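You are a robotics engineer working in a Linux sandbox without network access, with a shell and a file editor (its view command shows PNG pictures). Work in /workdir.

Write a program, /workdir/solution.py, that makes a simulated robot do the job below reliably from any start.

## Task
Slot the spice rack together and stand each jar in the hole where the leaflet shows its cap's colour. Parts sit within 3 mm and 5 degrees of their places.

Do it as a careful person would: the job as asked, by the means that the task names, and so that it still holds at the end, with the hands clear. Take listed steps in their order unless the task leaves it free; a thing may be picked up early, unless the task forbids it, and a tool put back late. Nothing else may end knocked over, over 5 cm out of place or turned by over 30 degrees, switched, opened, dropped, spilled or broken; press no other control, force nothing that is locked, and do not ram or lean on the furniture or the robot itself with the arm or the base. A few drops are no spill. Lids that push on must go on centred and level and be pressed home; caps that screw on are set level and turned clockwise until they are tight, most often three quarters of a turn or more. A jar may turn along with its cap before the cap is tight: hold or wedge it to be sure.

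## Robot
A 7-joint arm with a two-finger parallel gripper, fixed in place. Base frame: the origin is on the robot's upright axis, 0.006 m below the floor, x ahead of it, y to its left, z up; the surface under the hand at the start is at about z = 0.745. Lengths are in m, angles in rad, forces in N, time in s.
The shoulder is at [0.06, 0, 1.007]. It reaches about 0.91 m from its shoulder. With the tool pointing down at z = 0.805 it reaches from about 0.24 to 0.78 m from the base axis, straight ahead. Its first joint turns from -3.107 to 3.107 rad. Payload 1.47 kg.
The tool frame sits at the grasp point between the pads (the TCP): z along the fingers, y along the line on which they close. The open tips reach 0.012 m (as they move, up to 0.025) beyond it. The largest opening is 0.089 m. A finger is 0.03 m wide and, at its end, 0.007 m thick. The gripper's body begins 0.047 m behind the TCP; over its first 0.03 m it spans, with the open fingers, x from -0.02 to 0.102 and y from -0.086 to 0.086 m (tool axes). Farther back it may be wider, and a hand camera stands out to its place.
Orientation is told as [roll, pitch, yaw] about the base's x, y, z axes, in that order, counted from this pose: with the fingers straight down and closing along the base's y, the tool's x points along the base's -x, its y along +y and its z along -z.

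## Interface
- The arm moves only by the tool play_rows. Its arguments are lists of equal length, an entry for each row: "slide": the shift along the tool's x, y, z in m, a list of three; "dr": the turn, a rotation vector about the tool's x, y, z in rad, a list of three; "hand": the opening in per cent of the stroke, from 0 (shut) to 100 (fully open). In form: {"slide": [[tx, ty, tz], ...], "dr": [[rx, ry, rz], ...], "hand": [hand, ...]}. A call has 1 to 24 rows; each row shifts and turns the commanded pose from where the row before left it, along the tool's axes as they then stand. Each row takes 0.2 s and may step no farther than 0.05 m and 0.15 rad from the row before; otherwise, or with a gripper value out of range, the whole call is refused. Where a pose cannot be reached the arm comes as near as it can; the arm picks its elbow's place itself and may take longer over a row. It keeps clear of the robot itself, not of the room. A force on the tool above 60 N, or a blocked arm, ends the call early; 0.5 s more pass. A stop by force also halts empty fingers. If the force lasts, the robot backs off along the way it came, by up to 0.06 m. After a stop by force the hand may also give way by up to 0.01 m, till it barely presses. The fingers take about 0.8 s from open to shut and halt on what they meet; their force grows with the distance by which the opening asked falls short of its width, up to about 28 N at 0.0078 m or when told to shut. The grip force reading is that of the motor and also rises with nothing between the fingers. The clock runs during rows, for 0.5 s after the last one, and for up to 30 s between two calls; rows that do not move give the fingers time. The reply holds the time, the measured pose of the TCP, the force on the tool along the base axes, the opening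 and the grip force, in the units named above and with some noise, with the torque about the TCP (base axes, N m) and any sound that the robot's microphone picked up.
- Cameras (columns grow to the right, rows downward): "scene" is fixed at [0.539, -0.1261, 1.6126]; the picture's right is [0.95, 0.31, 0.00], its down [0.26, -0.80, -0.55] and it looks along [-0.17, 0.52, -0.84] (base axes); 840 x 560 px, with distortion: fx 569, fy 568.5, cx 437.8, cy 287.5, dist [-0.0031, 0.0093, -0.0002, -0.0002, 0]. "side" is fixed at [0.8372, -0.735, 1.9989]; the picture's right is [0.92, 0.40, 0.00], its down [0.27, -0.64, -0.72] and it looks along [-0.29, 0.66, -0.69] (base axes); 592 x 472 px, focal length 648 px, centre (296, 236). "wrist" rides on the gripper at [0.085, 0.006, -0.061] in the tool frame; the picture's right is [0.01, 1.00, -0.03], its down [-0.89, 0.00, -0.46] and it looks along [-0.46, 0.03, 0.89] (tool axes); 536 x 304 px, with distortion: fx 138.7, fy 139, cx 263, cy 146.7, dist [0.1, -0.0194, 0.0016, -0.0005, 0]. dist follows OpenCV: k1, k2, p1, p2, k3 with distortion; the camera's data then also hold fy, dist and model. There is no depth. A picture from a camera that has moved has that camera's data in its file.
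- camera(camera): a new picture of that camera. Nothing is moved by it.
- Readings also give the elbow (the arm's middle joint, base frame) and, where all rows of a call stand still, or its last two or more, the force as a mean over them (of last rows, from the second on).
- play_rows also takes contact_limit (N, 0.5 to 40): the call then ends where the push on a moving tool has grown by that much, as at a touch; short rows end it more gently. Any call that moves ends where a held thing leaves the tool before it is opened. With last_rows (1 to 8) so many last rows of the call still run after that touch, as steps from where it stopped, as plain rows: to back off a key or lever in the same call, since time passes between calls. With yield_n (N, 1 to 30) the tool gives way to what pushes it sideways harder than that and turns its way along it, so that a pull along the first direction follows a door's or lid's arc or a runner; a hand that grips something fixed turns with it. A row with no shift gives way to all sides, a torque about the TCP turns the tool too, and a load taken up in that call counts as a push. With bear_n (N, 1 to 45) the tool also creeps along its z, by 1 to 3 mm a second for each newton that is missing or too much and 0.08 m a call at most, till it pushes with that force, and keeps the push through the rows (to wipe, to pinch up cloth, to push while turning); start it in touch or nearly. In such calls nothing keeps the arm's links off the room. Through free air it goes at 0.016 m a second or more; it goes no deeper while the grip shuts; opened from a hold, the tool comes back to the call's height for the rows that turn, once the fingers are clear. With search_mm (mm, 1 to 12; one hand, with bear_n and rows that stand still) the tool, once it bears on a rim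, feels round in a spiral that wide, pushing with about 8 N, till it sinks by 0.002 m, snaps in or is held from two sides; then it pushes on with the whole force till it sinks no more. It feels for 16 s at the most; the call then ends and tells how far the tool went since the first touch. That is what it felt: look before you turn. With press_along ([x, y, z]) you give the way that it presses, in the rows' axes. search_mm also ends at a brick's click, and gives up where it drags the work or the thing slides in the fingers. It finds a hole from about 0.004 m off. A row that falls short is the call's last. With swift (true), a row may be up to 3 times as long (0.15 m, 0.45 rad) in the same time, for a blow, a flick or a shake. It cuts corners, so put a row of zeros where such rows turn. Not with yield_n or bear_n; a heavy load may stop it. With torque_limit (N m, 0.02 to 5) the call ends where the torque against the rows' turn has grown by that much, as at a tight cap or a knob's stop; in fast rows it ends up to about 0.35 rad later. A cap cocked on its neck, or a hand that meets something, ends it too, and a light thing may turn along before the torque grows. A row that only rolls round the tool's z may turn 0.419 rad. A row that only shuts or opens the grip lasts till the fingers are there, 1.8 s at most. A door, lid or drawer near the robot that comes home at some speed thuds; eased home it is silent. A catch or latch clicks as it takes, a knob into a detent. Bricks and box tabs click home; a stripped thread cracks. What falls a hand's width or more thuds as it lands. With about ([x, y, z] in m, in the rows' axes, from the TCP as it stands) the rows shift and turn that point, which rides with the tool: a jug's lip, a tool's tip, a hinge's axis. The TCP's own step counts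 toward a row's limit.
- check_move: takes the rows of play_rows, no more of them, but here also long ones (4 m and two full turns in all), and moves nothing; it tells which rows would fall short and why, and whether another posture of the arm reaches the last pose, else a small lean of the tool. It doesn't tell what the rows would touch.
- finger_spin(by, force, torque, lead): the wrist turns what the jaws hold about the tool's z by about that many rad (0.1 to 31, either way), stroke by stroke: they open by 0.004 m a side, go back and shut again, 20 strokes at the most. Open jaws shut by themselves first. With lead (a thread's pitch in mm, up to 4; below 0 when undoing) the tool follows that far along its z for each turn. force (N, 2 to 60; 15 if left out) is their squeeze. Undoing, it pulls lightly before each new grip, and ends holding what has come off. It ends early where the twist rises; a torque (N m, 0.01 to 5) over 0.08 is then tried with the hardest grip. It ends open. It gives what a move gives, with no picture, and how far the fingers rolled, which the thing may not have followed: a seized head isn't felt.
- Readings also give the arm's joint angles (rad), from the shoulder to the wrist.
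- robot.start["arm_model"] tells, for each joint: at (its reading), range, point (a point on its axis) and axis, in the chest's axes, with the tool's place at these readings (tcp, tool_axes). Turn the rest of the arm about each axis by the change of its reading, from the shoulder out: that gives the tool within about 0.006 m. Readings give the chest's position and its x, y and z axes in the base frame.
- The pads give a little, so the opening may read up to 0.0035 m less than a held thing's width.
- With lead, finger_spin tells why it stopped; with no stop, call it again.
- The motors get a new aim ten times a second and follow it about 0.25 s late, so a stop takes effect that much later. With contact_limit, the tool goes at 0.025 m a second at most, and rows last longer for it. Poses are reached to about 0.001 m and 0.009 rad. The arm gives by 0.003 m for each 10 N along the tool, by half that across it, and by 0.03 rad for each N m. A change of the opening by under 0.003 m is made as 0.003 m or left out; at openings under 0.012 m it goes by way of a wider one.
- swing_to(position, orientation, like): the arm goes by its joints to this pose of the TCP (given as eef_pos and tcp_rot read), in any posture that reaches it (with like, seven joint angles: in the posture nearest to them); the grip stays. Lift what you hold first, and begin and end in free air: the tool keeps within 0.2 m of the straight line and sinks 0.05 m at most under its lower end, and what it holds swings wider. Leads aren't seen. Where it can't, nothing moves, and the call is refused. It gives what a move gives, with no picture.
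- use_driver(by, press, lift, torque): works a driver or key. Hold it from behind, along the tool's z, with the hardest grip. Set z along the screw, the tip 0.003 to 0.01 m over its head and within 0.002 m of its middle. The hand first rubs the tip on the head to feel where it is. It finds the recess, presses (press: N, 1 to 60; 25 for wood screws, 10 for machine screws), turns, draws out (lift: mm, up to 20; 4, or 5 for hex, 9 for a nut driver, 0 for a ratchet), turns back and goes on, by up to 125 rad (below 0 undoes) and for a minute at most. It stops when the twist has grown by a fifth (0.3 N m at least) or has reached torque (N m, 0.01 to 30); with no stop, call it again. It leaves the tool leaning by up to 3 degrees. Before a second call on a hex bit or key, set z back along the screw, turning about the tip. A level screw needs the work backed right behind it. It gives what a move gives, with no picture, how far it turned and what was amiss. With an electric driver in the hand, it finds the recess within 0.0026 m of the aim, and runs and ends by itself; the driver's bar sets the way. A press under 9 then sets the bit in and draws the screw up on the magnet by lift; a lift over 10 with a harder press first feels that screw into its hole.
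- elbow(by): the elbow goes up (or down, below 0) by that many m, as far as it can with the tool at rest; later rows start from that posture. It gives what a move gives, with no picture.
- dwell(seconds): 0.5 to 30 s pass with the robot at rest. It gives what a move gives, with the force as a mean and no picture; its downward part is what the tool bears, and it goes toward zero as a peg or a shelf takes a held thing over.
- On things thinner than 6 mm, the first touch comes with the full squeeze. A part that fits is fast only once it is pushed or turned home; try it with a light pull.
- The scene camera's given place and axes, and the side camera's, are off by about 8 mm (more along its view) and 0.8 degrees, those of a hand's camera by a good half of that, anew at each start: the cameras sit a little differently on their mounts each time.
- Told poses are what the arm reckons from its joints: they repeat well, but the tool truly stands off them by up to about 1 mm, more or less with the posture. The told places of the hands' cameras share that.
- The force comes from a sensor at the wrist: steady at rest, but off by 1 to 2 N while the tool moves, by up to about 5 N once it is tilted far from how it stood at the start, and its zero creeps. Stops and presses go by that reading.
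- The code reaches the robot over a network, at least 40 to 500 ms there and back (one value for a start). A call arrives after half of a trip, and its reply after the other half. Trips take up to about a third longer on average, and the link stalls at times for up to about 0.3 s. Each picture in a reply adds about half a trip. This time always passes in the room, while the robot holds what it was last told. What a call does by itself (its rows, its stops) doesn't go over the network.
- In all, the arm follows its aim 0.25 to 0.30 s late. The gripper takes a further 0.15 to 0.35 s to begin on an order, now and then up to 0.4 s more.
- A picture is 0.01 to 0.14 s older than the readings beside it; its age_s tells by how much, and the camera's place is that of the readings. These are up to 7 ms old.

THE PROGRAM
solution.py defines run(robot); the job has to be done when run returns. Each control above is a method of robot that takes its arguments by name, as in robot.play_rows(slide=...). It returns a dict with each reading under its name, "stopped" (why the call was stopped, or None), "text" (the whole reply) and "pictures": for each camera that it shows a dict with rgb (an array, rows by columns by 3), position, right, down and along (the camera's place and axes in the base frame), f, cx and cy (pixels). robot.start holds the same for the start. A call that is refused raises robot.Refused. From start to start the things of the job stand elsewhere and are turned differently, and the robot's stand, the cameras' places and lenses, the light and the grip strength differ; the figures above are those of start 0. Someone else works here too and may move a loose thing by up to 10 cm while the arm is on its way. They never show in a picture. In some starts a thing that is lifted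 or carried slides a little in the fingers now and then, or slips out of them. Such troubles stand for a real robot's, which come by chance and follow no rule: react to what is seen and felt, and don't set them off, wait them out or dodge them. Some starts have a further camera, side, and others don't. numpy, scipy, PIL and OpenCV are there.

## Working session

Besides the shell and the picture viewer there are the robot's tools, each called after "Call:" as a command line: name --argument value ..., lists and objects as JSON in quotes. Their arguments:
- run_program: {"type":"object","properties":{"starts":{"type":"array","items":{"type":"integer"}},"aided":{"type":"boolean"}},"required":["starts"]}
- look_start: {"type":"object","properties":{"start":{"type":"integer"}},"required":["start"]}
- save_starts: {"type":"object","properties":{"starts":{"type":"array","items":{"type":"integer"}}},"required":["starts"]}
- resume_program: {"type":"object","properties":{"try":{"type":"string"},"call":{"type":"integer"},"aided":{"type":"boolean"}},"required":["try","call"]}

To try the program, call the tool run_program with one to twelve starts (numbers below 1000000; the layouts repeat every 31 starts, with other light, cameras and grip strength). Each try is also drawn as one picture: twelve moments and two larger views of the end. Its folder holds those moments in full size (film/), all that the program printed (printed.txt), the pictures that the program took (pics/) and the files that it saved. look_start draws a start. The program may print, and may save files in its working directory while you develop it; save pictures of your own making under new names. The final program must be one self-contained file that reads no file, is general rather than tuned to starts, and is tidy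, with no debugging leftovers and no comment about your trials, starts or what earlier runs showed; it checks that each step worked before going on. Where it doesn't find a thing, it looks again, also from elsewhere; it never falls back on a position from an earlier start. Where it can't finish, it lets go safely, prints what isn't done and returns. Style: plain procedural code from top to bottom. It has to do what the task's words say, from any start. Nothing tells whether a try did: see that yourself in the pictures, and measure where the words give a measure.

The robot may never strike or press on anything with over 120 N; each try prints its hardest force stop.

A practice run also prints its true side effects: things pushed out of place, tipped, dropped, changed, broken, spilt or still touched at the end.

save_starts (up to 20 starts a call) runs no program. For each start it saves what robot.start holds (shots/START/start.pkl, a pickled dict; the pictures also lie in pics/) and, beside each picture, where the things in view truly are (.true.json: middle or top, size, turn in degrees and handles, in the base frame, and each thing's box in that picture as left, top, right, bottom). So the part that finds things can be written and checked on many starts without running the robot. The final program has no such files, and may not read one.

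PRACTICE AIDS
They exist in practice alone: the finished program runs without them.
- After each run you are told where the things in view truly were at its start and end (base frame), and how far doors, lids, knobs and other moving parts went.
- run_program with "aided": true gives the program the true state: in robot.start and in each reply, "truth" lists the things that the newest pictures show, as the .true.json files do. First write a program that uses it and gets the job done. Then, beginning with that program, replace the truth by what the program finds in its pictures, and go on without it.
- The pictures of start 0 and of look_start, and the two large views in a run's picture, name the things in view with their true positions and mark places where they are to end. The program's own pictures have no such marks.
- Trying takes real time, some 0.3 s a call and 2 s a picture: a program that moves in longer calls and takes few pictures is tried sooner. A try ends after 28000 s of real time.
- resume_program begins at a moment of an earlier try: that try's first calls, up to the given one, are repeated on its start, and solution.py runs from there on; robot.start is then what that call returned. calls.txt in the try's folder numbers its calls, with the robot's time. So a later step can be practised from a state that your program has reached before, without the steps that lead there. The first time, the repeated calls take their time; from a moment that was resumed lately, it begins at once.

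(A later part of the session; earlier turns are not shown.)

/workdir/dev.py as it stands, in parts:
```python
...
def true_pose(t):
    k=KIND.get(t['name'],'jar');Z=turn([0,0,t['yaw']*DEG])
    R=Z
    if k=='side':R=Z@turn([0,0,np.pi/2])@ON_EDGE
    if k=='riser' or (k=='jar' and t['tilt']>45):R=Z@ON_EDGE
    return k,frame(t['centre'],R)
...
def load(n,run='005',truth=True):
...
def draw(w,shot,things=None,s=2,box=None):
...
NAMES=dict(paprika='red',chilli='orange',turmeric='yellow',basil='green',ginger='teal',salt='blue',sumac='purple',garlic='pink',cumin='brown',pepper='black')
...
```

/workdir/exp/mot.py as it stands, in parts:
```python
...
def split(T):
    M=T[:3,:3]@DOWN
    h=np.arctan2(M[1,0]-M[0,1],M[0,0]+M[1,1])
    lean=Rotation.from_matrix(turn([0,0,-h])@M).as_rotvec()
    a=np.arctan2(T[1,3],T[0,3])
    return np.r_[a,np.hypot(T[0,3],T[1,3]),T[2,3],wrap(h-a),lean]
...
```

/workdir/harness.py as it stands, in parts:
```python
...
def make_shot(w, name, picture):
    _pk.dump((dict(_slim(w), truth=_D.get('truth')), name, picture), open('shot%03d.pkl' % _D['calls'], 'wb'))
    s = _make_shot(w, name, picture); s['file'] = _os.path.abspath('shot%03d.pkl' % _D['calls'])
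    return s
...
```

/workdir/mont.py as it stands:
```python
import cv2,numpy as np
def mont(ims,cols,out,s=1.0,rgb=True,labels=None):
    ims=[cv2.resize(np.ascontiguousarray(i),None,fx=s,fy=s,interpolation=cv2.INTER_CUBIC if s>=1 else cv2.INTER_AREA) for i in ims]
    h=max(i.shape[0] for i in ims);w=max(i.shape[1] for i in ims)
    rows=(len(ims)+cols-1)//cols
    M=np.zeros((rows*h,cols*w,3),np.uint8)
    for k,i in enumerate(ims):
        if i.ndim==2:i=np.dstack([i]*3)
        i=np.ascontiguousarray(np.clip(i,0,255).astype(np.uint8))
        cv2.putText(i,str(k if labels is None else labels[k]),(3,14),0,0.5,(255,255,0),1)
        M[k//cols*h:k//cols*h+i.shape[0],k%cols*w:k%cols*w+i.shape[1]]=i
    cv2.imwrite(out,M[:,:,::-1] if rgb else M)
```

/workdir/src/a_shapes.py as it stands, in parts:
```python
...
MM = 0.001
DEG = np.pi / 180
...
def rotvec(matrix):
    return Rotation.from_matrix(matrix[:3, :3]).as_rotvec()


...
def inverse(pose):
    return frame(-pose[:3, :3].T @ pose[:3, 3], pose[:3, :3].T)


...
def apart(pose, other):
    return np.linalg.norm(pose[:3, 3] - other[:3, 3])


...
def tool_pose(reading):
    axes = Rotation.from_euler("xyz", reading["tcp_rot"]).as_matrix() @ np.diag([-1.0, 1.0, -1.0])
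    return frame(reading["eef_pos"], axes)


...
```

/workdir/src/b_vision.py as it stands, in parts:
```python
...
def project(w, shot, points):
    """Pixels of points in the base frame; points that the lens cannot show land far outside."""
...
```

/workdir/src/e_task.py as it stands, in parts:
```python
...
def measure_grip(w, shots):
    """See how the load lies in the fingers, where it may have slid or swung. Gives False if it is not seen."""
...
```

```bash
cd /workdir && ls runs/009_start3/film | head -20
```

```text
00_0s.png
01_30s.png
02_113s.png
03_151s.png
04_186s.png
05_236s.png
06_288s.png
07_340s.png
08_381s.png
09_418s.png
10_444s.png
11_467s.png
```

View /workdir/runs/009_start3/film.png

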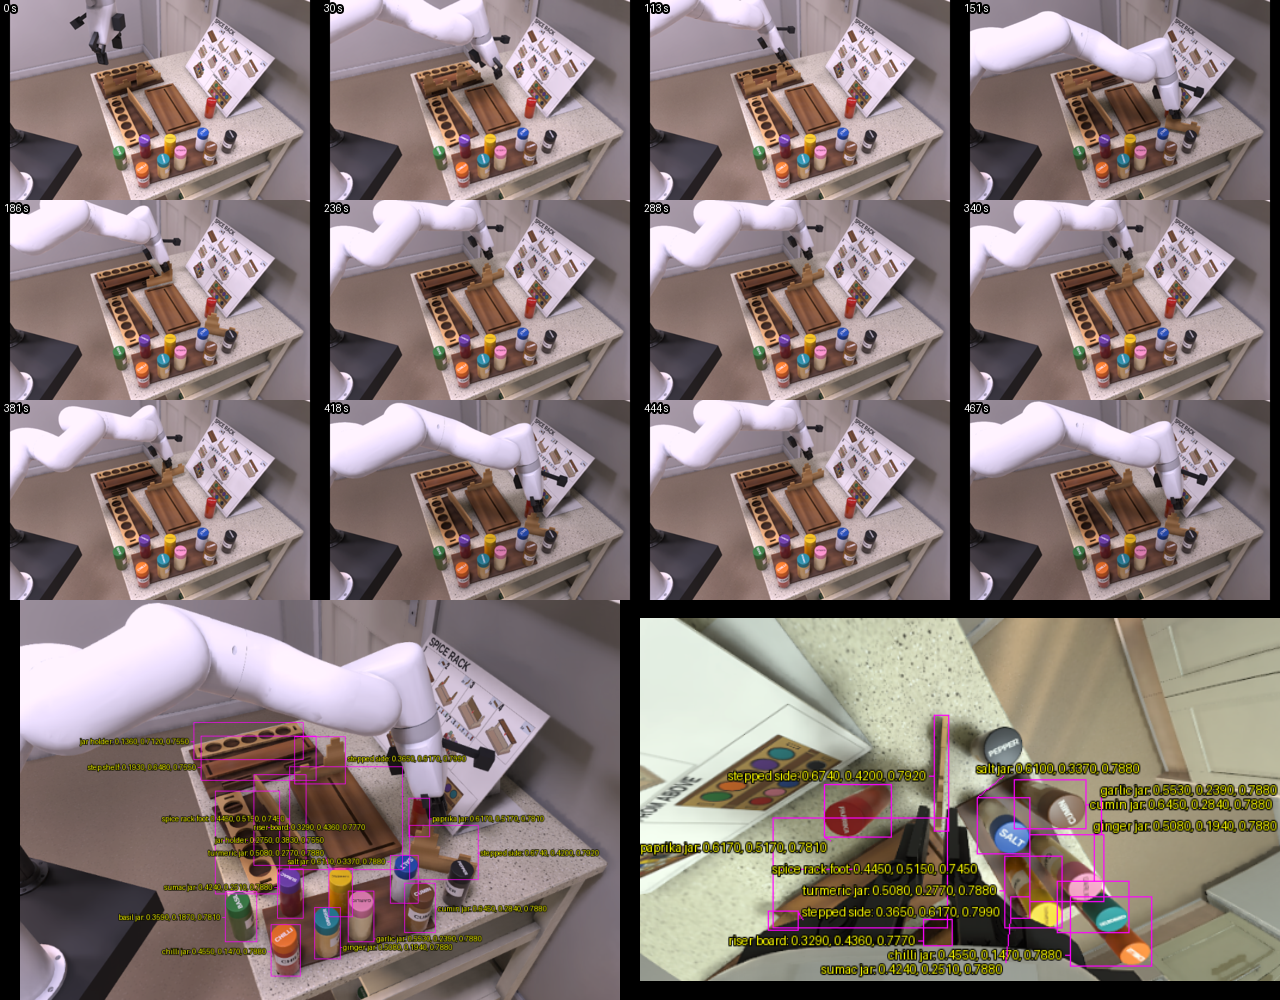

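```bash
cd /workdir && for n in 2 6 13; do echo == $n; grep -E 'STEP|SETBACK|STOPPED|SOUND|gone|END' runs/009_start$n/trace.txt | cut -c1-170 | head -40; done
```

```text
== 2
[30] STEP 1 side real 149 cpu 54 sim 87 [1.325, 0.731, -0.703, 1.194, 0.515, 1.131, -0.236]
[57] STEP 2 side real 227 cpu 55 sim 173 [0.264, -0.499, 0.009, 2.183, 0.003, 1.461, 0.003]
[82] STEP 3 riser real 287 cpu 57 sim 223 [0.485, 0.136, -0.225, 2.047, 0.045, 0.866, -0.03]
[148] STEP 4 shelf real 421 cpu 59 sim 330 [0.559, 0.14, -0.297, 2.049, 0.054, 0.857, -0.033]
[175] STEP 5 holder real 478 cpu 61 sim 384 [0.468, 0.14, -0.206, 2.047, 0.04, 0.855, -0.024]
[200] STEP 6 holder real 534 cpu 63 sim 432 [0.41, 0.143, -0.147, 2.039, 0.028, 0.862, -0.012]
[223] STEP 7 green jar real 584 cpu 65 sim 477 [0.546, 0.145, -0.284, 2.042, 0.051, 0.855, -0.028]
[241] STEP 8 orange jar real 626 cpu 67 sim 510 [0.693, 0.476, -0.18, 1.456, 0.091, 1.21, -0.695]
[259] STEP 9 brown jar real 666 cpu 68 sim 543 [0.661, 0.393, -0.206, 1.585, 0.08, 1.169, -0.93]
[277] STEP 10 purple jar real 707 cpu 70 sim 577 [0.417, 0.225, -0.119, 1.813, 0.374, 1.033, -1.422]
[297] STEP 11 teal jar real 750 cpu 72 sim 615 [0.429, 0.255, -0.098, 1.77, 0.03, 1.117, -1.232]
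[315] STEP 12 red jar real 793 cpu 74 sim 648 [0.417, 0.204, -0.166, 1.845, 0.037, 1.086, -1.136]
[334] STEP 13 pink jar real 843 cpu 76 sim 686 [0.555, 0.319, 0.075, 1.847, -0.012, 0.974, -1.785]
[352] STEP 14 blue jar real 888 cpu 80 sim 722 [0.564, 0.019, -0.122, 2.384, 1.375, 0.511, -1.941]
[353] SETBACK the arm did not get where it was sent (out of reach)
== 6
[30] STEP 1 side real 153 cpu 55 sim 88 [1.511, 0.716, -0.148, 1.016, 0.115, 1.171, -0.072]
[55] STEP 2 side real 226 cpu 56 sim 167 [1.154, 0.478, -0.374, 1.566, 0.204, 1.035, -0.145]
[82] STEP 3 riser real 286 cpu 57 sim 221 [1.141, 0.475, -0.358, 1.569, 0.194, 1.035, -0.134]
[105] STEP 4 shelf real 334 cpu 59 sim 264 [1.152, 0.48, -0.372, 1.56, 0.202, 1.04, -0.143]
[132] STEP 5 holder real 388 cpu 61 sim 317 [1.096, 0.464, -0.298, 1.578, 0.157, 1.016, -0.115]
[179] STEP 6 holder real 491 cpu 63 sim 400 [1.035, 0.469, -0.227, 1.555, 0.122, 1.031, -0.093]
[202] STEP 7 green jar real 539 cpu 65 sim 444 [1.03, 0.464, -0.218, 1.562, 0.119, 1.026, -0.093]
[202] SETBACK there is no way to take hold of the green jar
[213] SETBACK there is no way to take hold of the green jar
[224] SETBACK there is no way to take hold of the green jar
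[236] SETBACK there is no way to take hold of the green jar
[247] SETBACK there is no way to take hold of the green jar
[258] SETBACK there is no way to take hold of the green jar
[269] SETBACK there is no way to take hold of the green jar
[281] SETBACK there is no way to take hold of the green jar
[292] SETBACK there is no way to take hold of the green jar
[303] SETBACK there is no way to take hold of the green jar
[314] END real 754 cpu 78
== 13
[27] STEP 1 side real 142 cpu 56 sim 77 [1.602, 0.461, -0.4, 1.457, 0.222, 1.014, -0.138]
[57] STEP 2 side real 223 cpu 57 sim 163 [1.276, 0.552, -0.251, 1.349, 0.138, 1.26, -1.412]
[81] STEP 3 riser real 274 cpu 58 sim 205 [1.11, 0.503, -0.588, 1.564, 0.318, 1.072, -0.202]
[108] STEP 4 shelf real 328 cpu 60 sim 251 [1.197, 0.532, -0.703, 1.562, 0.387, 1.086, -0.243]
[141] STEP 5 holder real 390 cpu 62 sim 308 [1.161, 0.518, -0.654, 1.562, 0.358, 1.08, -0.225]
[168] STEP 6 holder real 445 cpu 64 sim 355 [1.255, 0.56, -0.784, 1.562, 0.442, 1.094, -0.276]
[191] STEP 7 black jar real 491 cpu 66 sim 397 [1.243, 0.564, -0.771, 1.548, 0.433, 1.107, -0.269]
[209] STEP 8 orange jar real 528 cpu 68 sim 427 [1.299, 0.183, -0.274, 2.117, 0.864, 0.096, -0.874]
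[227] STEP 9 brown jar real 569 cpu 69 sim 459 [1.187, 0.593, -0.428, 1.269, 0.225, 1.326, -1.367]
[233] gone? brown jar 0.29 86
[245] STEP 10 yellow jar real 609 cpu 71 sim 492 [1.141, 0.567, -0.433, 1.307, 0.19, 1.309, -1.592]
[264] STEP 11 teal jar real 649 cpu 73 sim 525 [1.103, 0.569, -0.499, 1.321, 0.258, 1.312, -1.712]
[282] STEP 12 red jar real 686 cpu 75 sim 557 [1.234, 0.674, -0.841, 1.302, 0.483, 1.367, 1.234]
[301] STEP 13 pink jar real 728 cpu 77 sim 592 [1.119, 0.367, -0.147, 1.73, 0.063, 1.051, -2.239]
[324] STEP 14 blue jar real 791 cpu 81 sim 642 [0.867, -0.515, 0.023, 2.201, 0.01, 1.447, -0.019]
[354] STEP 15 green jar real 871 cpu 86 sim 694 [0.812, 0.248, -0.258, 2.004, 0.972, 1.025, -1.995]
[372] STEP 16 purple jar real 913 cpu 91 sim 726 [1.007, 0.215, -0.398, 1.974, 0.524, 0.895, -1.487]
[391] END real 953 cpu 94
```

```bash
cd /workdir && for n in 2 6 13; do echo == $n; grep -E 'sits' runs/009_start$n/trace.txt | cut -c1-100; grep -c 'peck False' runs/009_start$n/trace.txt; done
```

```text
== 2
[55] sits side [-0.7  0.6  0.3] [-0.7  0.2 -0.2]
[82] sits side [-0.4  1.1 -0.4] [-0.3  0.4  0.1]
[148] sits riser [-1.2 -0.5 -0.3] [ 0.  -0.3  0.2]
[175] sits shelf [-0.4 -0.2  0.5] [-0.9  0.  -0.1]
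[200] sits holder [-1.2  0.   0.6] [-0.3 -0.1 -0.1]
[223] sits holder [-0.1  1.1  0.2] [-0.7 -0.1 -0. ]
[241] sits green jar [-1.1  1.5 -0.8] [ 0.1  0.9 -0. ]
[259] sits orange jar [-0.9  0.3 -0.3] [ 0.2  0.4 -0. ]
[277] sits brown jar [ 0.3  0.5 -0.2] [0.3 0.8 0. ]
[297] sits purple jar [-0.1  1.  -1.2] [0.3 0.3 0. ]
[315] sits teal jar [-0.1  1.1 -1.1] [ 0.3  0.  -0. ]
[334] sits red jar [-1.1  0.3 -0.8] [ 0.4 -0.5  0. ]
[352] sits pink jar [ 0.3  0.7 -0.7] [ 0.  -0.3  0. ]
[384] sits blue jar [-0.1 -0.3 -1.5] [-0.2 -0.3 -0. ]
21
== 6
[55] sits side [ 0.1  1.  -0.1] [-0.6  0.2 -0.1]
[82] sits side [0.1 1.1 0.4] [-0.3  0.2 -0.2]
[105] sits riser [-0.2 -0.8 -0.6] [ 0.5 -0.   0.1]
[132] sits shelf [0.2 0.5 0.2] [-0.3  0.   0. ]
[179] sits holder [-0.1 -1.   0.1] [-0.2  0.   0. ]
[202] sits holder [ 0.5 -0.2 -0.1] [-0.2  0.   0. ]
13
== 13
[52] sits side [-0.2  1.   3.7] [-0.5  0.1 -0. ]
[57] sits side [-0.3  1.  -0. ] [-0.2  0.1  0.1]
[81] sits side [ 0.1  1.1 -0. ] [-0.3  0.1  0.3]
[108] sits riser [ 0.2 -0.8 -0.4] [0.5 0.  0. ]
[141] sits shelf [0.  0.1 0.3] [ 0.4 -0.  -0. ]
[168] sits holder [-0.3 -0.4  0.2] [ 0.3  0.  -0. ]
[191] sits holder [-0.2  0.8  0.3] [-0.3 -0.   0.1]
[209] sits black jar [-1.3  0.8 -0.7] [ 0.2  0.4 -0. ]
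[227] sits orange jar [ 0.8  0.3 -0.4] [-0.2  1.4  0. ]
[245] sits brown jar [ 0.4  0.9 -0.5] [0.5 1.  0. ]
[264] sits yellow jar [ 0.3 -0.2 -0.3] [ 0.2  0.6 -0. ]
[282] sits teal jar [-0.5 -0.3 -0.2] [0.5 0.1 0. ]
[301] sits red jar [-0.7  1.1 -1. ] [ 0.3 -0.2 -0. ]
[322] sits pink jar [ 0.1  0.5 -0.1] [0.6 0.8 0. ]
[354] sits blue jar [ 0.3  0.7 -0.5] [0.6 0.9 0. ]
[372] sits green jar [ 0.   0.6 -0.7] [ 0.6  0.4 -0. ]
[391] sits purple jar [ 1.1  0.3 -0.7] [0.4 0.1 0. ]
14
```

```bash
cd /workdir && grep -E '^\[(35[0-9]|3[6-9][0-9])\]' runs/009_start2/trace.txt | cut -c1-220 | head -70; sed -n 350,356p runs/009_start2/calls.txt | cut -c1-400;  tail -3 runs/009_start2/calls.txt | cut -c1-400
```

```text
[352] refit foot 1.43 [270, 251, 129, 3, 0, 34, 25] [0.1 0.1 0. ] [-0.  0.  0.]
[352] refit pink jar 2.02 [61] [-0.6 -0.   0.1] [ 0.3  0.3 -0. ]
[352] sits pink jar [ 0.3  0.7 -0.7] [ 0.  -0.3  0. ]
[352] STEP 14 blue jar real 888 cpu 80 sim 722 [0.564, 0.019, -0.122, 2.384, 1.375, 0.511, -1.941]
[352] grasp blue jar 1 12.0 1.0 0.02 [ 0.34  0.34  0.83 -0.03 -0.    0.   -0.  ] [0.48 0.49 0.84 0.54 0.   0.   0.  ]
[352] grasp blue jar 2 12.0 1.7 0.02 [ 0.34  0.34  0.84 -0.03 -0.    0.   -0.  ] [0.48 0.49 0.85 0.54 0.   0.   0.  ]
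[352] grasp blue jar 3 12.0 2.5 0.02 [ 0.34  0.34  0.83 -0.03 -0.   -0.35  0.  ] [ 0.47  0.49  0.84  0.55  0.   -0.35 -0.  ]
[352] grasp blue jar 6 11.9 5.9 0.02 [ 0.36  0.33  0.82 -0.57 -0.   -0.79  0.  ] [ 0.46  0.49  0.83  0.73  0.   -0.78  0.  ]
[353] SETBACK the arm did not get where it was sent (out of reach)
[365] refit foot 1.72 [539, 980, 466, 31, 97, 15, 128] [-0.4  0.  -0. ] [0.  0.  0.1]
[365] refit yellow jar 2.07 [261] [ 0.1  0.1 -0.4] [0. 0. 0.]
[365] refit blue jar 2.13 [270] [ 0.4 -0.1 -0.2] [-0. -0.  0.]
[365] refit black jar 1.85 [105] [ 0.1 -0.3 -0.5] [-0.  0.  0.]
[365] grasp blue jar 1 12.0 1.0 0.02 [ 0.34  0.34  0.83 -0.03 -0.    0.    0.  ] [ 0.48  0.5   0.84  0.55  0.    0.   -0.  ]
[365] grasp blue jar 2 12.0 1.7 0.02 [ 0.34  0.34  0.84 -0.03 -0.    0.    0.  ] [ 0.48  0.5   0.85  0.55  0.    0.   -0.  ]
[365] grasp blue jar 3 12.0 2.5 0.02 [ 0.34  0.34  0.83 -0.03 -0.   -0.35 -0.  ] [ 0.47  0.49  0.84  0.55  0.   -0.35 -0.  ]
[365] grasp blue jar 6 11.9 5.9 0.02 [ 0.36  0.33  0.82 -0.57 -0.   -0.79 -0.  ] [ 0.47  0.49  0.83  0.73  0.   -0.78  0.  ]
[369] refit blue jar 1.85 [78] [-0.3 -0.1  0. ] [-0. -0.  0.]
[373] gripped 0.0381 0.0366 [-0.3, -0.5, -0.9] [0.01, -0.14, 0.04]
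[377] refit blue jar 2.11 [57] [-0.1 -0.2 -0.2] [ 0. -0.  0.]
[377] refit foot 1.35 [247, 199, 153, 0, 0, 25, 37] [0.6 0.1 0. ] [-0.  0. -0.]
[379] peck True [[-0.0, 0.1, 25.3], [-0.0, 0.1, 25.9]] [-0.5, -0.4, -2.2] [0.08, -0.07, -0.03]
[380] down [ 0.3  0.3 -0.7] [-0.6, -0.5, -0.4] [0.1, -0.1, -0.05]
[384] refit foot 1.37 [272, 242, 156, 0, 0, 25, 37] [-0.   0.1 -0. ] [-0.  0.  0.]
[384] refit blue jar 1.98 [60] [-0.4  0.3 -0.8] [0.2 0.5 0. ]
[384] sits blue jar [-0.1 -0.3 -1.5] [-0.2 -0.3 -0. ]
350 722.2 s play_rows
351 722.5 s camera
352 723.0 s camera
353 732.5 s play_rows
354 734.4 s play_rows
355 739.5 s play_rows
356 744.4 s swing_to
383 805.5 s camera
384 806.0 s camera
385 811.7 s play_rows
```

```bash
cd /workdir && grep -E '^\[(8[2-9]|9[0-9]|1[0-4][0-9])\]' runs/009_start2/trace.txt | cut -c1-200 | head -50; echo; grep -E '^\[(1[3-7][0-9])\]' runs/009_start6/trace.txt | cut -c1-200 | head -40
```

```text
[82] refit foot 1.55 [829, 174] [ 0.2  0.4 -0. ] [0.  0.  0.2]
[82] refit side 2.08 [165] [-0.4 -1.7  0.3] [0.3 0.2 0.1]
[82] sits side [-0.4  1.1 -0.4] [-0.3  0.4  0.1]
[82] refit side 2.08 [165] [ 0.3 -0.  -0.4] [ 0.3  0.  -0. ]
[82] refit side 1.84 [174] [ 0.2 -0.  -0.5] [ 0. -0. -0.]
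[82] STEP 3 riser real 287 cpu 57 sim 223 [0.485, 0.136, -0.225, 2.047, 0.045, 0.866, -0.03]
[82] grasp riser 0 12.0 11.7 0.02 [ 0.03  0.39  0.8  -0.11 -0.   -0.    0.  ] [ 0.43  0.54  0.8   1.11 -0.    0.    0.  ]
[85] refit riser 1.97 [146] [ 0.6  0.  -0.2] [-0. -0. -0.]
[89] gripped 0.0059 0.006 [-0.3, -0.5, 0.3] [0.08, -0.07, 0.0]
[93] refit riser 1.98 [172] [-5.4  3.1  0.4] [ 0.8 -0.1  0.3]
[93] refit foot 1.49 [495, 15, 33] [-0.4  0.9 -0. ] [0.  0.  0.1]
[95] peck False [[-0.4, -0.4, 14.4], [-0.6, 0.7, 22.4]] [0.0, -0.3, 0.3] [0.24, 0.04, 0.03]
[97] peck False [[-1.0, -1.3, 14.3], [-1.1, -0.2, 22.3]] [-0.2, -0.3, 0.0] [0.12, -0.01, 0.0]
[99] peck False [[0.5, -1.3, 13.8], [0.4, -0.3, 22.7]] [0.2, -0.5, -0.3] [0.08, 0.02, -0.02]
[101] peck False [[-0.9, -0.1, 13.7], [-1.1, 1.0, 21.7]] [-0.1, -0.2, -0.1] [0.14, 0.02, 0.01]
[103] peck False [[0.4, -1.3, 13.6], [0.3, -0.3, 22.1]] [0.1, -0.6, -0.5] [0.14, 0.02, 0.0]
[105] peck False [[0.8, 0.4, 13.6], [0.6, 1.0, 22.0]] [0.2, -0.7, -0.4] [0.12, 0.02, 0.0]
[107] peck False [[-1.3, -1.1, 13.5], [-1.4, -0.0, 22.0]] [0.2, -0.7, -0.5] [0.13, 0.02, 0.0]
[109] peck False [[0.2, -0.9, 13.2], [0.1, 0.1, 21.7]] [-0.2, -0.7, -0.2] [0.2, -0.02, 0.01]
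[111] peck False [[-0.3, 0.3, 13.3], [-0.4, 1.4, 22.0]] [0.0, -0.6, -0.7] [0.08, -0.01, -0.01]
[113] peck False [[-0.1, -1.5, 12.9], [-0.2, -0.5, 21.4]] [0.0, -0.3, -0.5] [0.07, -0.02, 0.0]
[115] peck False [[0.4, 0.3, 12.9], [0.3, 1.3, 20.5]] [-0.3, -0.4, 0.2] [0.23, -0.03, 0.0]
[117] peck False [[-0.5, 0.1, 12.6], [-0.7, 1.1, 21.5]] [0.1, -0.7, -0.3] [0.11, 0.01, 0.0]
[119] peck False [[0.1, -1.3, 12.6], [-0.0, -0.3, 21.1]] [-0.1, -0.7, -0.2] [0.15, -0.01, 0.01]
[121] peck False [[-0.3, 1.2, 12.3], [-0.4, 2.3, 20.3]] [-0.1, -0.4, 0.4] [0.21, 0.0, 0.0]
[123] peck False [[-1.0, -1.0, 12.3], [-1.1, 0.1, 20.3]] [0.1, -0.4, 0.1] [0.14, 0.0, -0.01]
[125] peck False [[1.1, -0.4, 12.2], [0.9, 0.6, 20.2]] [-0.1, -0.1, -0.2] [0.1, 0.01, 0.01]
[127] peck False [[-0.7, 0.9, 11.9], [-0.9, 2.0, 20.8]] [-0.1, -0.6, -0.3] [0.1, -0.02, -0.01]
[129] peck False [[-0.9, -1.2, 11.8], [-1.0, -0.1, 19.4]] [-0.3, -0.1, 0.6] [0.2, -0.03, 0.01]
[132] refit riser 1.88 [165] [-5.9 -0.6 -0.2] [0.  0.1 0.8]
[132] refit riser 1.99 [167] [ 6.2 -0.8 -0.1] [-0.   0.1  1. ]
[132] refit foot 1.52 [466, 20, 56] [-0.4  0.   0. ] [-0.  0. -0.]
[134] peck False [[-0.3, -0.3, 9.3], [-0.4, 1.0, 17.9]] [0.1, -0.8, -0.3] [0.13, 0.0, -0.01]
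[136] peck True [[-0.2, -0.0, 7.5], [-0.4, 1.2, 16.1]] [-0.4, -0.5, -0.1] [0.1, -0.04, -0.01]
[138] peck False [[0.6, 0.0, 7.1], [0.5, 0.9, 12.1]] [-0.2, -0.2, -0.5] [0.02, 0.01, -0.04]
[140] peck True [[0.2, -0.8, 3.1], [0.2, -0.0, 7.1]] [-0.1, -0.5, -0.6] [0.08, -0.04, -0.02]
[141] down [0.4 0.3 3. ] [0.4, -0.5, -0.5] [0.09, 0.04, -0.01]
[148] refit foot 1.71 [481, 160, 169] [ 0.6 -0.1 -0. ] [-0.   0.   0.5]
[148] refit riser 1.95 [192] [-0.  -3.3 -0.6] [-0.   0.4  0.8]
[148] sits riser [-1.2 -0.5 -0.3] [ 0.  -0.3  0.2]
[148] refit side 2.08 [163] [ 0.1 -0.  -0.3] [ 0.2  0.  -0. ]
[148] refit side 1.96 [170] [ 0.2 -0.  -0.7] [ 0.2 -0.  -0. ]
[148] STEP 4 shelf real 421 cpu 59 sim 330 [0.559, 0.14, -0.297, 2.049, 0.054, 0.857, -0.033]
[148] grasp shelf 0 7.7 4.6 0.008 [ 0.97  0.69  0.76 -0.96 -0.    0.   -0.  ] [ 0.42  0.56  0.82  1.13 -0.    0.    0.  ]

[132] refit foot 1.85 [350, 10, 132, 227] [-0. -0.  0.] [-0. -0. -0.]
[132] refit shelf 2.0 [338] [-0.4  0.2  0. ] [ 0.4 -0.2  0. ]
[132] sits shelf [0.2 0.5 0.2] [-0.3  0.   0. ]
[132] refit side 1.98 [133] [ 0.  -0.   0.4] [ 0.4  0.  -0. ]
[132] refit side 2.22 [223] [-0.  -0.   0.2] [ 0. -0. -0.]
[132] STEP 5 holder real 388 cpu 61 sim 317 [1.096, 0.464, -0.298, 1.578, 0.157, 1.016, -0.115]
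[132] grasp holder 0 6.8 0.4 0.02 [ 1.43  0.63  0.78 -0.67 -0.    0.    0.  ] [ 1.05  0.58  0.8   1.23 -0.    0.   -0.  ]
[135] refit holder 2.09 [496] [-0.4  0.5  0. ] [-0. -0. -0.]
[139] gripped 0.0503 0.0504 [-0.1, -0.5, 0.6] [0.15, -0.1, -0.01]
[143] refit holder 1.99 [473] [-0.6 -0.2 -0.2] [ 0.   0.2 -0.1]
[143] refit foot 1.62 [165, 0, 8, 101, 118] [ 0.3  1.  -0. ] [-0.  -0.  -0.1]
[145] peck False [[-0.7, 1.1, 13.6], [-0.8, 0.8, 21.0]] [0.0, -0.1, 0.0] [0.06, 0.08, 0.02]
[147] peck False [[-0.1, 0.6, 13.5], [-0.2, 0.4, 21.4]] [0.4, 0.5, -0.2] [-0.04, 0.11, 0.01]
[149] peck False [[0.1, 0.8, 13.5], [0.0, 0.5, 20.9]] [0.2, 0.0, 0.0] [0.04, 0.11, 0.02]
[151] peck False [[-0.2, 2.1, 13.5], [-0.4, 1.9, 20.9]] [0.4, 0.0, 0.5] [0.04, 0.16, 0.03]
[153] peck False [[-0.0, 0.9, 13.5], [-0.2, 0.7, 21.4]] [0.3, 0.2, -0.3] [0.01, 0.07, 0.01]
[155] peck False [[1.0, 1.1, 13.6], [0.9, 0.9, 21.5]] [0.2, -0.1, 0.2] [0.04, 0.09, 0.02]
[157] peck False [[-1.0, 1.8, 13.2], [-1.1, 1.5, 21.1]] [0.0, 0.1, 0.0] [0.03, 0.04, 0.0]
[159] peck False [[0.4, 0.6, 12.9], [0.2, 0.4, 21.2]] [0.3, -0.3, -0.5] [0.05, 0.07, 0.02]
[161] peck False [[0.3, 2.5, 13.2], [0.2, 2.3, 21.1]] [0.1, -0.3, -0.1] [0.07, 0.05, 0.0]
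[163] peck False [[-1.0, 0.9, 13.2], [-1.2, 0.7, 21.1]] [0.2, 0.3, -0.1] [-0.01, 0.1, 0.02]
[165] peck False [[0.5, 1.0, 13.2], [0.4, 0.8, 21.1]] [0.2, 0.1, -0.1] [0.01, 0.08, 0.02]
[167] peck False [[-0.6, 1.7, 13.3], [-0.7, 1.7, 20.2]] [0.1, -0.1, 0.1] [0.03, 0.06, 0.01]
[169] peck True [[-0.2, -0.3, 10.4], [-0.3, -0.5, 17.3]] [0.4, 0.2, -0.4] [-0.02, 0.07, 0.01]
[171] peck True [[0.2, -0.5, 5.9], [0.2, -0.2, 9.2]] [-0.2, 0.5, -0.5] [-0.08, -0.01, -0.01]
[172] down [0.3 0.7 0. ] [0.6, -0.2, 0.4] [-0.02, 0.05, 0.01]
[179] refit foot 1.76 [298, 8, 109, 177, 366] [-0.2  0.8  0. ] [-0. -0.  0.]
[179] refit holder 2.08 [535] [ 0.  -0.4  0.1] [ 0.1 -0.3  0. ]
[179] sits holder [-0.1 -1.   0.1] [-0.2  0.   0. ]
[179] refit side 2.04 [108] [-0.   0.   0.5] [ 0.4 -0.  -0. ]
[179] refit side 2.05 [176] [-0.1 -0.   0.2] [ 0. -0. -0.]
[179] STEP 6 holder real 491 cpu 63 sim 400 [1.035, 0.469, -0.227, 1.555, 0.122, 1.031, -0.093]
[179] grasp holder 3 6.8 11.7 0.02 [ 0.6   0.58  0.78  0.22 -0.    0.   -0.  ] [ 1.08  0.66  0.85  1.21 -0.    0.    0.  ]
```

```bash
cd /workdir && python3 -c "
import pickle,glob
for f in sorted(glob.glob('runs/009_start2/shot3[4-9]*.pkl')):
    w,n,p=pickle.load(open(f,'rb'));print(f[-7:],n,w['now']['joint angles'],w['now']['eef_pos'],w['now']['tcp_rot'])
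print(w['truth'][0]);print(w['truth'][1]);print(w['truth'][-1]); print(w['now']['text'])
"; cat runs/009_start2/printed.txt | tail -20
```

```text
340.pkl scene [0.503, -0.169, 0.276, 2.798, 2.327, 0.372, -2.569] [0.3242, 0.265, 0.8234] [0.0, 0.787, -2.033]
344.pkl wrist [0.576, 0.035, -0.14, 2.381, 1.401, 0.522, -1.965] [0.4969, 0.2651, 0.8983] [0.002, 0.785, -1.944]
345.pkl scene [0.576, 0.035, -0.14, 2.381, 1.401, 0.522, -1.965] [0.4969, 0.2651, 0.8983] [0.002, 0.785, -1.944]
351.pkl wrist [0.564, 0.019, -0.122, 2.384, 1.375, 0.511, -1.941] [0.4965, 0.2651, 0.9036] [0.01, 0.782, -1.937]
352.pkl scene [0.564, 0.019, -0.122, 2.384, 1.375, 0.511, -1.941] [0.4965, 0.2651, 0.9036] [0.01, 0.782, -1.937]
357.pkl scene [0.346, -0.503, 0.014, 2.187, 0.003, 1.459, 0.0] [0.3683, 0.1165, 1.0806] [0.002, -0.002, -2.784]
359.pkl wrist [-0.031, -0.333, 0.07, 2.372, 0.028, 1.103, 1.176] [0.4301, 0.0172, 0.9682] [0.0, -0.002, 1.988]
361.pkl wrist [0.271, -0.246, 0.082, 2.346, 0.026, 0.937, -0.003] [0.4494, 0.1456, 0.9605] [-0.002, 0.105, -2.8]
363.pkl wrist [0.312, -0.834, 0.073, 3.004, 0.08, 0.473, -0.03] [0.3687, 0.1164, 0.9333] [0.002, 0.5, -2.798]
365.pkl wrist [0.838, -0.382, -0.166, 2.41, -0.07, 1.105, -1.124] [0.3449, 0.2182, 0.9683] [0.004, 0.0, -1.302]
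368.pkl wrist [0.382, -0.583, 0.122, 3.009, -1.405, 0.424, 1.965] [0.3708, 0.1172, 0.8775] [0.002, 0.789, 2.931]
369.pkl scene [0.382, -0.583, 0.122, 3.009, -1.405, 0.424, 1.965] [0.3708, 0.1172, 0.8775] [0.002, 0.789, 2.931]
371.pkl wrist [0.347, -0.3, 0.173, 2.941, -1.84, 0.468, 2.461] [0.3708, 0.116, 0.8225] [0.002, 0.789, 2.931]
372.pkl scene [0.347, -0.3, 0.173, 2.941, -1.84, 0.468, 2.461] [0.3708, 0.116, 0.8225] [0.002, 0.789, 2.931]
376.pkl wrist [0.922, 0.588, -1.038, 2.171, -1.56, -1.176, 0.846] [0.4954, 0.2191, 0.8972] [0.003, 0.787, -1.942]
377.pkl scene [0.922, 0.588, -1.038, 2.171, -1.56, -1.176, 0.846] [0.4954, 0.2191, 0.8972] [0.003, 0.787, -1.942]
383.pkl wrist [0.908, 0.557, -1.019, 2.166, -1.587, -1.154, 0.862] [0.4955, 0.219, 0.9029] [0.003, 0.787, -1.941]
384.pkl scene [0.908, 0.557, -1.019, 2.166, -1.587, -1.154, 0.862] [0.4955, 0.219, 0.9029] [0.003, 0.787, -1.941]
{'name': 'spice rack foot', 'centre': [0.536, 0.228, 0.74], 'size': [0.272, 0.141, 0.018], 'yaw': -91.0, 'tilt': 0, 'foot_top_z': [0.731, 0.749]}
{'name': 'stepped side', 'centre': [0.533, 0.105, 0.791], 'size': [0.006, 0.121, 0.108], 'yaw': -91.0, 'tilt': 0, 'foot_top_z': [0.737, 0.845]}
{'name': 'turmeric jar', 'centre': [0.402, 0.201, 0.782], 'size': [0.038, 0.038, 0.086], 'yaw': 21.0, 'tilt': 0, 'foot_top_z': [0.739, 0.825]}
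time: 805.2
eef_pos: [0.4955, 0.219, 0.9029]
tcp_rot: [0.003, 0.787, -1.941]
ft_force: [-0.3, -0.6, -0.3]
mean force: [-0.46, -0.34, -0.28]
moment: [0.09, -0.05, -0.01]
gripper_width: 0.0432
gripper_force: 0.0
joint angles: [0.908, 0.557, -1.019, 2.166, -1.587, -1.154, 0.862]
elbow: [0.2048, 0.1129, 1.2409]
joints allow a turn about the tool's z of: [2.094, -3.84]
chest position: [0.0, -0.0001, 1.0069]
chest axes: [[1.0, 0.0, 0.0], [0.0, 1.0, 0.0], [0.0, 0.0, 1.0]]
  File "<frozen runpy>", line 88, in _run_code
  File "solution.py", line 1496, in run
    _run(rb)
    ~~~~^^^^
  File "solution.py", line 1444, in run
    ease_elbow(w)
    ~~~~~~~~~~^^^
  File "solution.py", line 941, in ease_elbow
    reply = w["robot"].swing_to(position=w["now"]["eef_pos"], orientation=w["now"]["tcp_rot"],
                                like=[azimuth, -0.5, 0, 2.2, 0, 1.4, 0])
  File "solution.py", line 1462, in f
    r = getattr(s.r, n)(**k)
           ~~~~~~~~~~~~^^
Refused: it found no way there; nothing moved
```

View /workdir/runs/009_start2/film.png

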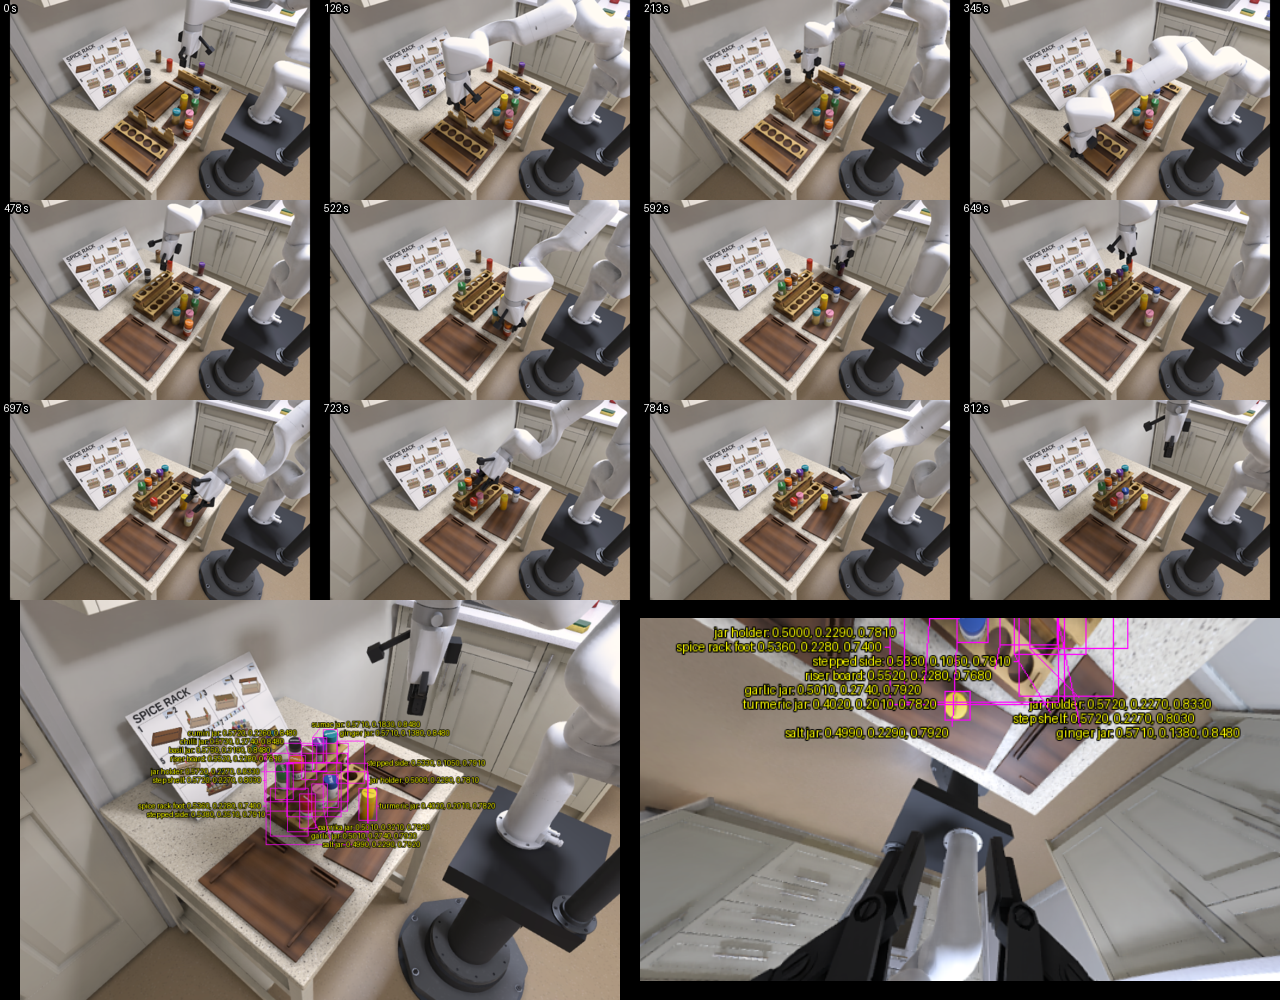

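```bash
cd /workdir && cat > t_held.py <<'EOF'
from dev import *
import os
def shots_of(run):
    return sorted(int(f[-7:-4]) for f in glob.glob(f'runs/{run}/shot*.pkl'))
def get(run,ks):
    out=[]
    for k in ks:
        w,n,p=pickle.load(open(f'runs/{run}/shot{k:03d}.pkl','rb'));out.append(make_shot(w,n,p))
    return w,out
def truth_of(w,t):
    c=[true_pose(u)[1] for u in w['truth'] if true_pose(u)[0]==t['kind'] and 'leaflet' not in u['name'] and (t['kind']!='jar' or NAMES.get(u['name'].split()[0])==t['tone'])]
    return min(c,key=lambda p:apart(p,t['pose'])) if c else None
if __name__=='__main__':
  import dev
  dev.trace=lambda *a:0
  for run in sys.argv[1:]:
    ks=shots_of(run)
    for k in ks:
        w,n,p=pickle.load(open(f'runs/{run}/shot{k:03d}.pkl','rb'))
        if n!='wrist' or w['held'] is None: continue
        w,S=get(run,[k,k+1]);L=w['held'];T=truth_of(w,L)
        if T is None: continue
        R=tool_pose(w['now'])[:3,:3]
        p0=L['pose'].copy()
        ok=measure_grip(w,S)
        print(run,k,L['name'].ljust(11),ok,'prior-true',np.round((p0-T)[:3,3]@R/MM,1),'meas-true',np.round((L['pose']-T)[:3,3]@R/MM,1),'rot',np.round(rotvec(L['pose']@inverse(p0))@R/DEG,1))
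EOF
python3 t_held.py 009_start2 009_start6 009_start13 009_start3
```

```text
009_start2 42 side        True prior-true [ 1.3 -0.   0.4] meas-true [-1.4  0.3 -1.3] rot [0.2 0.  0.2]
009_start2 69 side        True prior-true [ 1.3  1.2 -1.5] meas-true [-0.5  1.4 -1.6] rot [-0.1 -0.1  0. ]
009_start2 92 riser       True prior-true [-1.8 -0.4  1. ] meas-true [-7.2 -0.  -2.1] rot [0.8 0.3 0.1]
009_start2 131 riser       True prior-true [-7.6  0.5 -2.2] meas-true [-1.4  0.4 -1.5] rot [-0.   1.  -0.1]
009_start2 158 shelf       True prior-true [-0.2  0.4  0. ] meas-true [-0.6  0.7 -0.5] rot [-0.  -0.2  0.1]
009_start2 185 holder      True prior-true [-0.8  0.1 -0.4] meas-true [-1.3  0.1 -0.8] rot [ 0.  -0.1 -0.1]
009_start2 210 holder      True prior-true [-0.9  0.2 -0.8] meas-true [-0.8  0.4 -1.1] rot [ 0.  -0.1  0. ]
009_start2 233 green jar   True prior-true [-0.8  0.6 -0.4] meas-true [-1.3  1.  -0.2] rot [-0.2 -0.2 -0. ]
009_start2 251 orange jar  True prior-true [-0.8  0.3 -0.3] meas-true [-0.5  0.4 -0.4] rot [-0.   0.1 -0. ]
009_start2 269 brown jar   True prior-true [ 1.  -0.3 -0.3] meas-true [ 0.3 -0.1  0.3] rot [0.  2.4 0. ]
009_start2 289 purple jar  True prior-true [-0.7  0.2 -0. ] meas-true [-1.4  0.4  0. ] rot [ 0.  -0.3 -0. ]
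009_start2 307 teal jar    True prior-true [-1.5  0.2  0.3] meas-true [-1.2  0.3 -0.3] rot [ 0.2 -0.4  0. ]
009_start2 326 red jar     True prior-true [-1.3 -0.2 -0.1] meas-true [-0.7 -0.3 -0.6] rot [ 0.2 -0.8  0. ]
009_start2 344 pink jar    True prior-true [-1.  -0.1 -0.8] meas-true [-0.9  0.1 -0.8] rot [0.  0.3 0. ]
009_start2 376 blue jar    True prior-true [-1.   0.3 -0.4] meas-true [-1.3  0.6 -0.3] rot [0. 0. 0.]
009_start6 42 side        True prior-true [ 0.2  0.1 -0.5] meas-true [0.2 0.3 0.2] rot [ 0.5 -0.1  0.2]
009_start6 67 side        True prior-true [ 0.8  0.3 -1.1] meas-true [-0.7  0.5 -0.7] rot [ 0.1 -0.2  0.1]
009_start6 92 riser       True prior-true [-0.1  0.1  1.5] meas-true [ 0.8  0.1 -0.4] rot [-0.2  0.1  0.3]
009_start6 115 shelf       True prior-true [-0.2 -0.3 -0. ] meas-true [ 0.4 -0.  -0.2] rot [ 0.  -0.1  0.1]
009_start6 142 holder      True prior-true [-0.2  0.2 -0.3] meas-true [-0.9  0.4 -0.1] rot [ 0.  -0.2  0.1]
009_start6 189 holder      True prior-true [ 0.1 -0.7 -0.4] meas-true [-0.  -0.6 -0.6] rot [-0.  -0.1  0.4]
009_start13 39 side        True prior-true [ 0.5  0.2 -0.1] meas-true [-0.1  0.5 -0.9] rot [0.1 0.1 0.1]
009_start13 68 side        True prior-true [-0.4  0.2 -2.1] meas-true [-1.1  0.4 -0.9] rot [0.2 0.4 0. ]
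009_start13 91 riser       True prior-true [ 0.  -0.1  0.2] meas-true [-0.6  0.2  0.1] rot [-0.1  0.  -0.1]
009_start13 118 shelf       True prior-true [-0.2  0.1 -0.3] meas-true [ 0.6  0.2 -0.2] rot [ 0.  -0.   0.2]
009_start13 151 holder      True prior-true [ 0.3 -0.3 -0.5] meas-true [ 0.1 -0.2 -0.8] rot [-0.2 -0.1  0.3]
009_start13 178 holder      True prior-true [ 0.  -0.5 -0.2] meas-true [-0.2 -0.3 -0.2] rot [-0.  -0.2  0.3]
009_start13 201 black jar   True prior-true [-1.   0.6 -0.4] meas-true [-0.5  0.6 -0.2] rot [0.1 0.4 0. ]
009_start13 219 orange jar  True prior-true [ 0.2 -0.4 -0.2] meas-true [ 1.2 -0.3 -0.2] rot [0.2 1.  0. ]
009_start13 237 brown jar   True prior-true [-1.  -0.3  0.3] meas-true [ 0.5  0.1 -0. ] rot [-0.1  2.4 -0. ]
009_start13 256 yellow jar  True prior-true [-0.3 -0.3 -1. ] meas-true [ 0.1 -0.1 -0.7] rot [-0.2  0.9 -0. ]
009_start13 274 teal jar    True prior-true [-0.6  0.2 -0.5] meas-true [-0.4  0.3 -0.7] rot [ 0.1 -0.7 -0. ]
009_start13 293 red jar     True prior-true [-0.2 -0.1  0.4] meas-true [-0.2 -0.  -0.3] rot [ 0.   0.1 -0. ]
009_start13 312 pink jar    True prior-true [-0.8 -0.6 -0.2] meas-true [ 0.5 -0.3  1. ] rot [0.1 2.9 0. ]
009_start13 334 blue jar    True prior-true [-1.   0.  -0.2] meas-true [0.4 0.1 1.1] rot [0.  2.9 0. ]
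009_start13 364 green jar   True prior-true [-1.   0.  -0.3] meas-true [-0.4  0.2 -0.4] rot [-0.   0.7 -0. ]
009_start3 38 side        True prior-true [-0.9 -0.2 -0.1] meas-true [-0.9  0.   1.2] rot [ 0.2 -0.1 -0. ]
009_start3 53 side        True prior-true [-1.   0.2  1.9] meas-true [0.2 0.5 1.2] rot [ 0.1 -0.1  0.1]
009_start3 70 side        True prior-true [-0.1  0.3  1.2] meas-true [-0.7  0.6  1.3] rot [ 0.2 -0.1  0. ]
009_start3 93 side        True prior-true [-0.   0.5  0.7] meas-true [-0.4  0.9  1. ] rot [0.1 0.4 0.1]
009_start3 108 side        True prior-true [-0.7 -0.3  0.2] meas-true [-0.1 -0.2  0.9] rot [ 0.2 -0.2  0.1]
009_start3 123 side        True prior-true [ 0.6 -0.6 -0.5] meas-true [-0.7 -0.3  1.7] rot [ 0.  -1.1 -0. ]
009_start3 138 side        True prior-true [-1.5  0.1  0.9] meas-true [-0.4  0.4  0.7] rot [0.2 0.1 0.1]
009_start3 153 side        True prior-true [0.2 0.1 0.5] meas-true [-0.6  0.4  1.2] rot [-0.   0.7  0. ]
009_start3 168 side        True prior-true [  7.5   0.  -14.9] meas-true [-0.   0.4  0.8] rot [-0.1 -7.3  0. ]
009_start3 183 side        True prior-true [-0.5 -0.1  1.3] meas-true [-0.9  0.1  1.6] rot [ 0.1  0.6 -0.1]
009_start3 198 side        True prior-true [-0.9  0.3  1.7] meas-true [-0.2  0.6  1.7] rot [ 0.3 -0.2  0.1]
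009_start3 213 side        True prior-true [-1.   0.5  2. ] meas-true [-1.1  0.9  1.9] rot [0.  0.4 0. ]
009_start3 228 side        True prior-true [-0.7  0.3  1.4] meas-true [0.1 0.6 1.4] rot [ 0.1 -0.4  0.1]
```

```bash
cd /workdir && cat > t_a.py <<'EOF'
from t_held import *
w,S=get('009_start2',[92,93]);L=w['held']
ims=[]
def box(s,t,r):
    c=project(w,s,t['pose'][:3,3]);return (max(0,c[0]-r),max(0,c[1]-r*.75),max(0,c[0]-r)+2*r,max(0,c[1]-r*.75)+r*1.5)
b=box(S[1],L,80);b0=(180,0,340,120)
for i in range(2):
    ims+=[draw(w,S[0],[L],4,b0),draw(w,S[1],[L],4,b)]
    measure_grip(w,S)
mont(ims,2,'v/a.png',1)
EOF
python3 t_a.py
```

```text
refit riser 1.98 [172] [-5.4  3.1  0.4] [ 0.8 -0.1  0.3]
refit riser 1.91 [171] [-0.3  1.3  0.2] [ 0.4 -0.1  1.5]
refit riser 2.1 [174] [8.8 0.2 0.1] [ 0.2  0.  -0.1]
```

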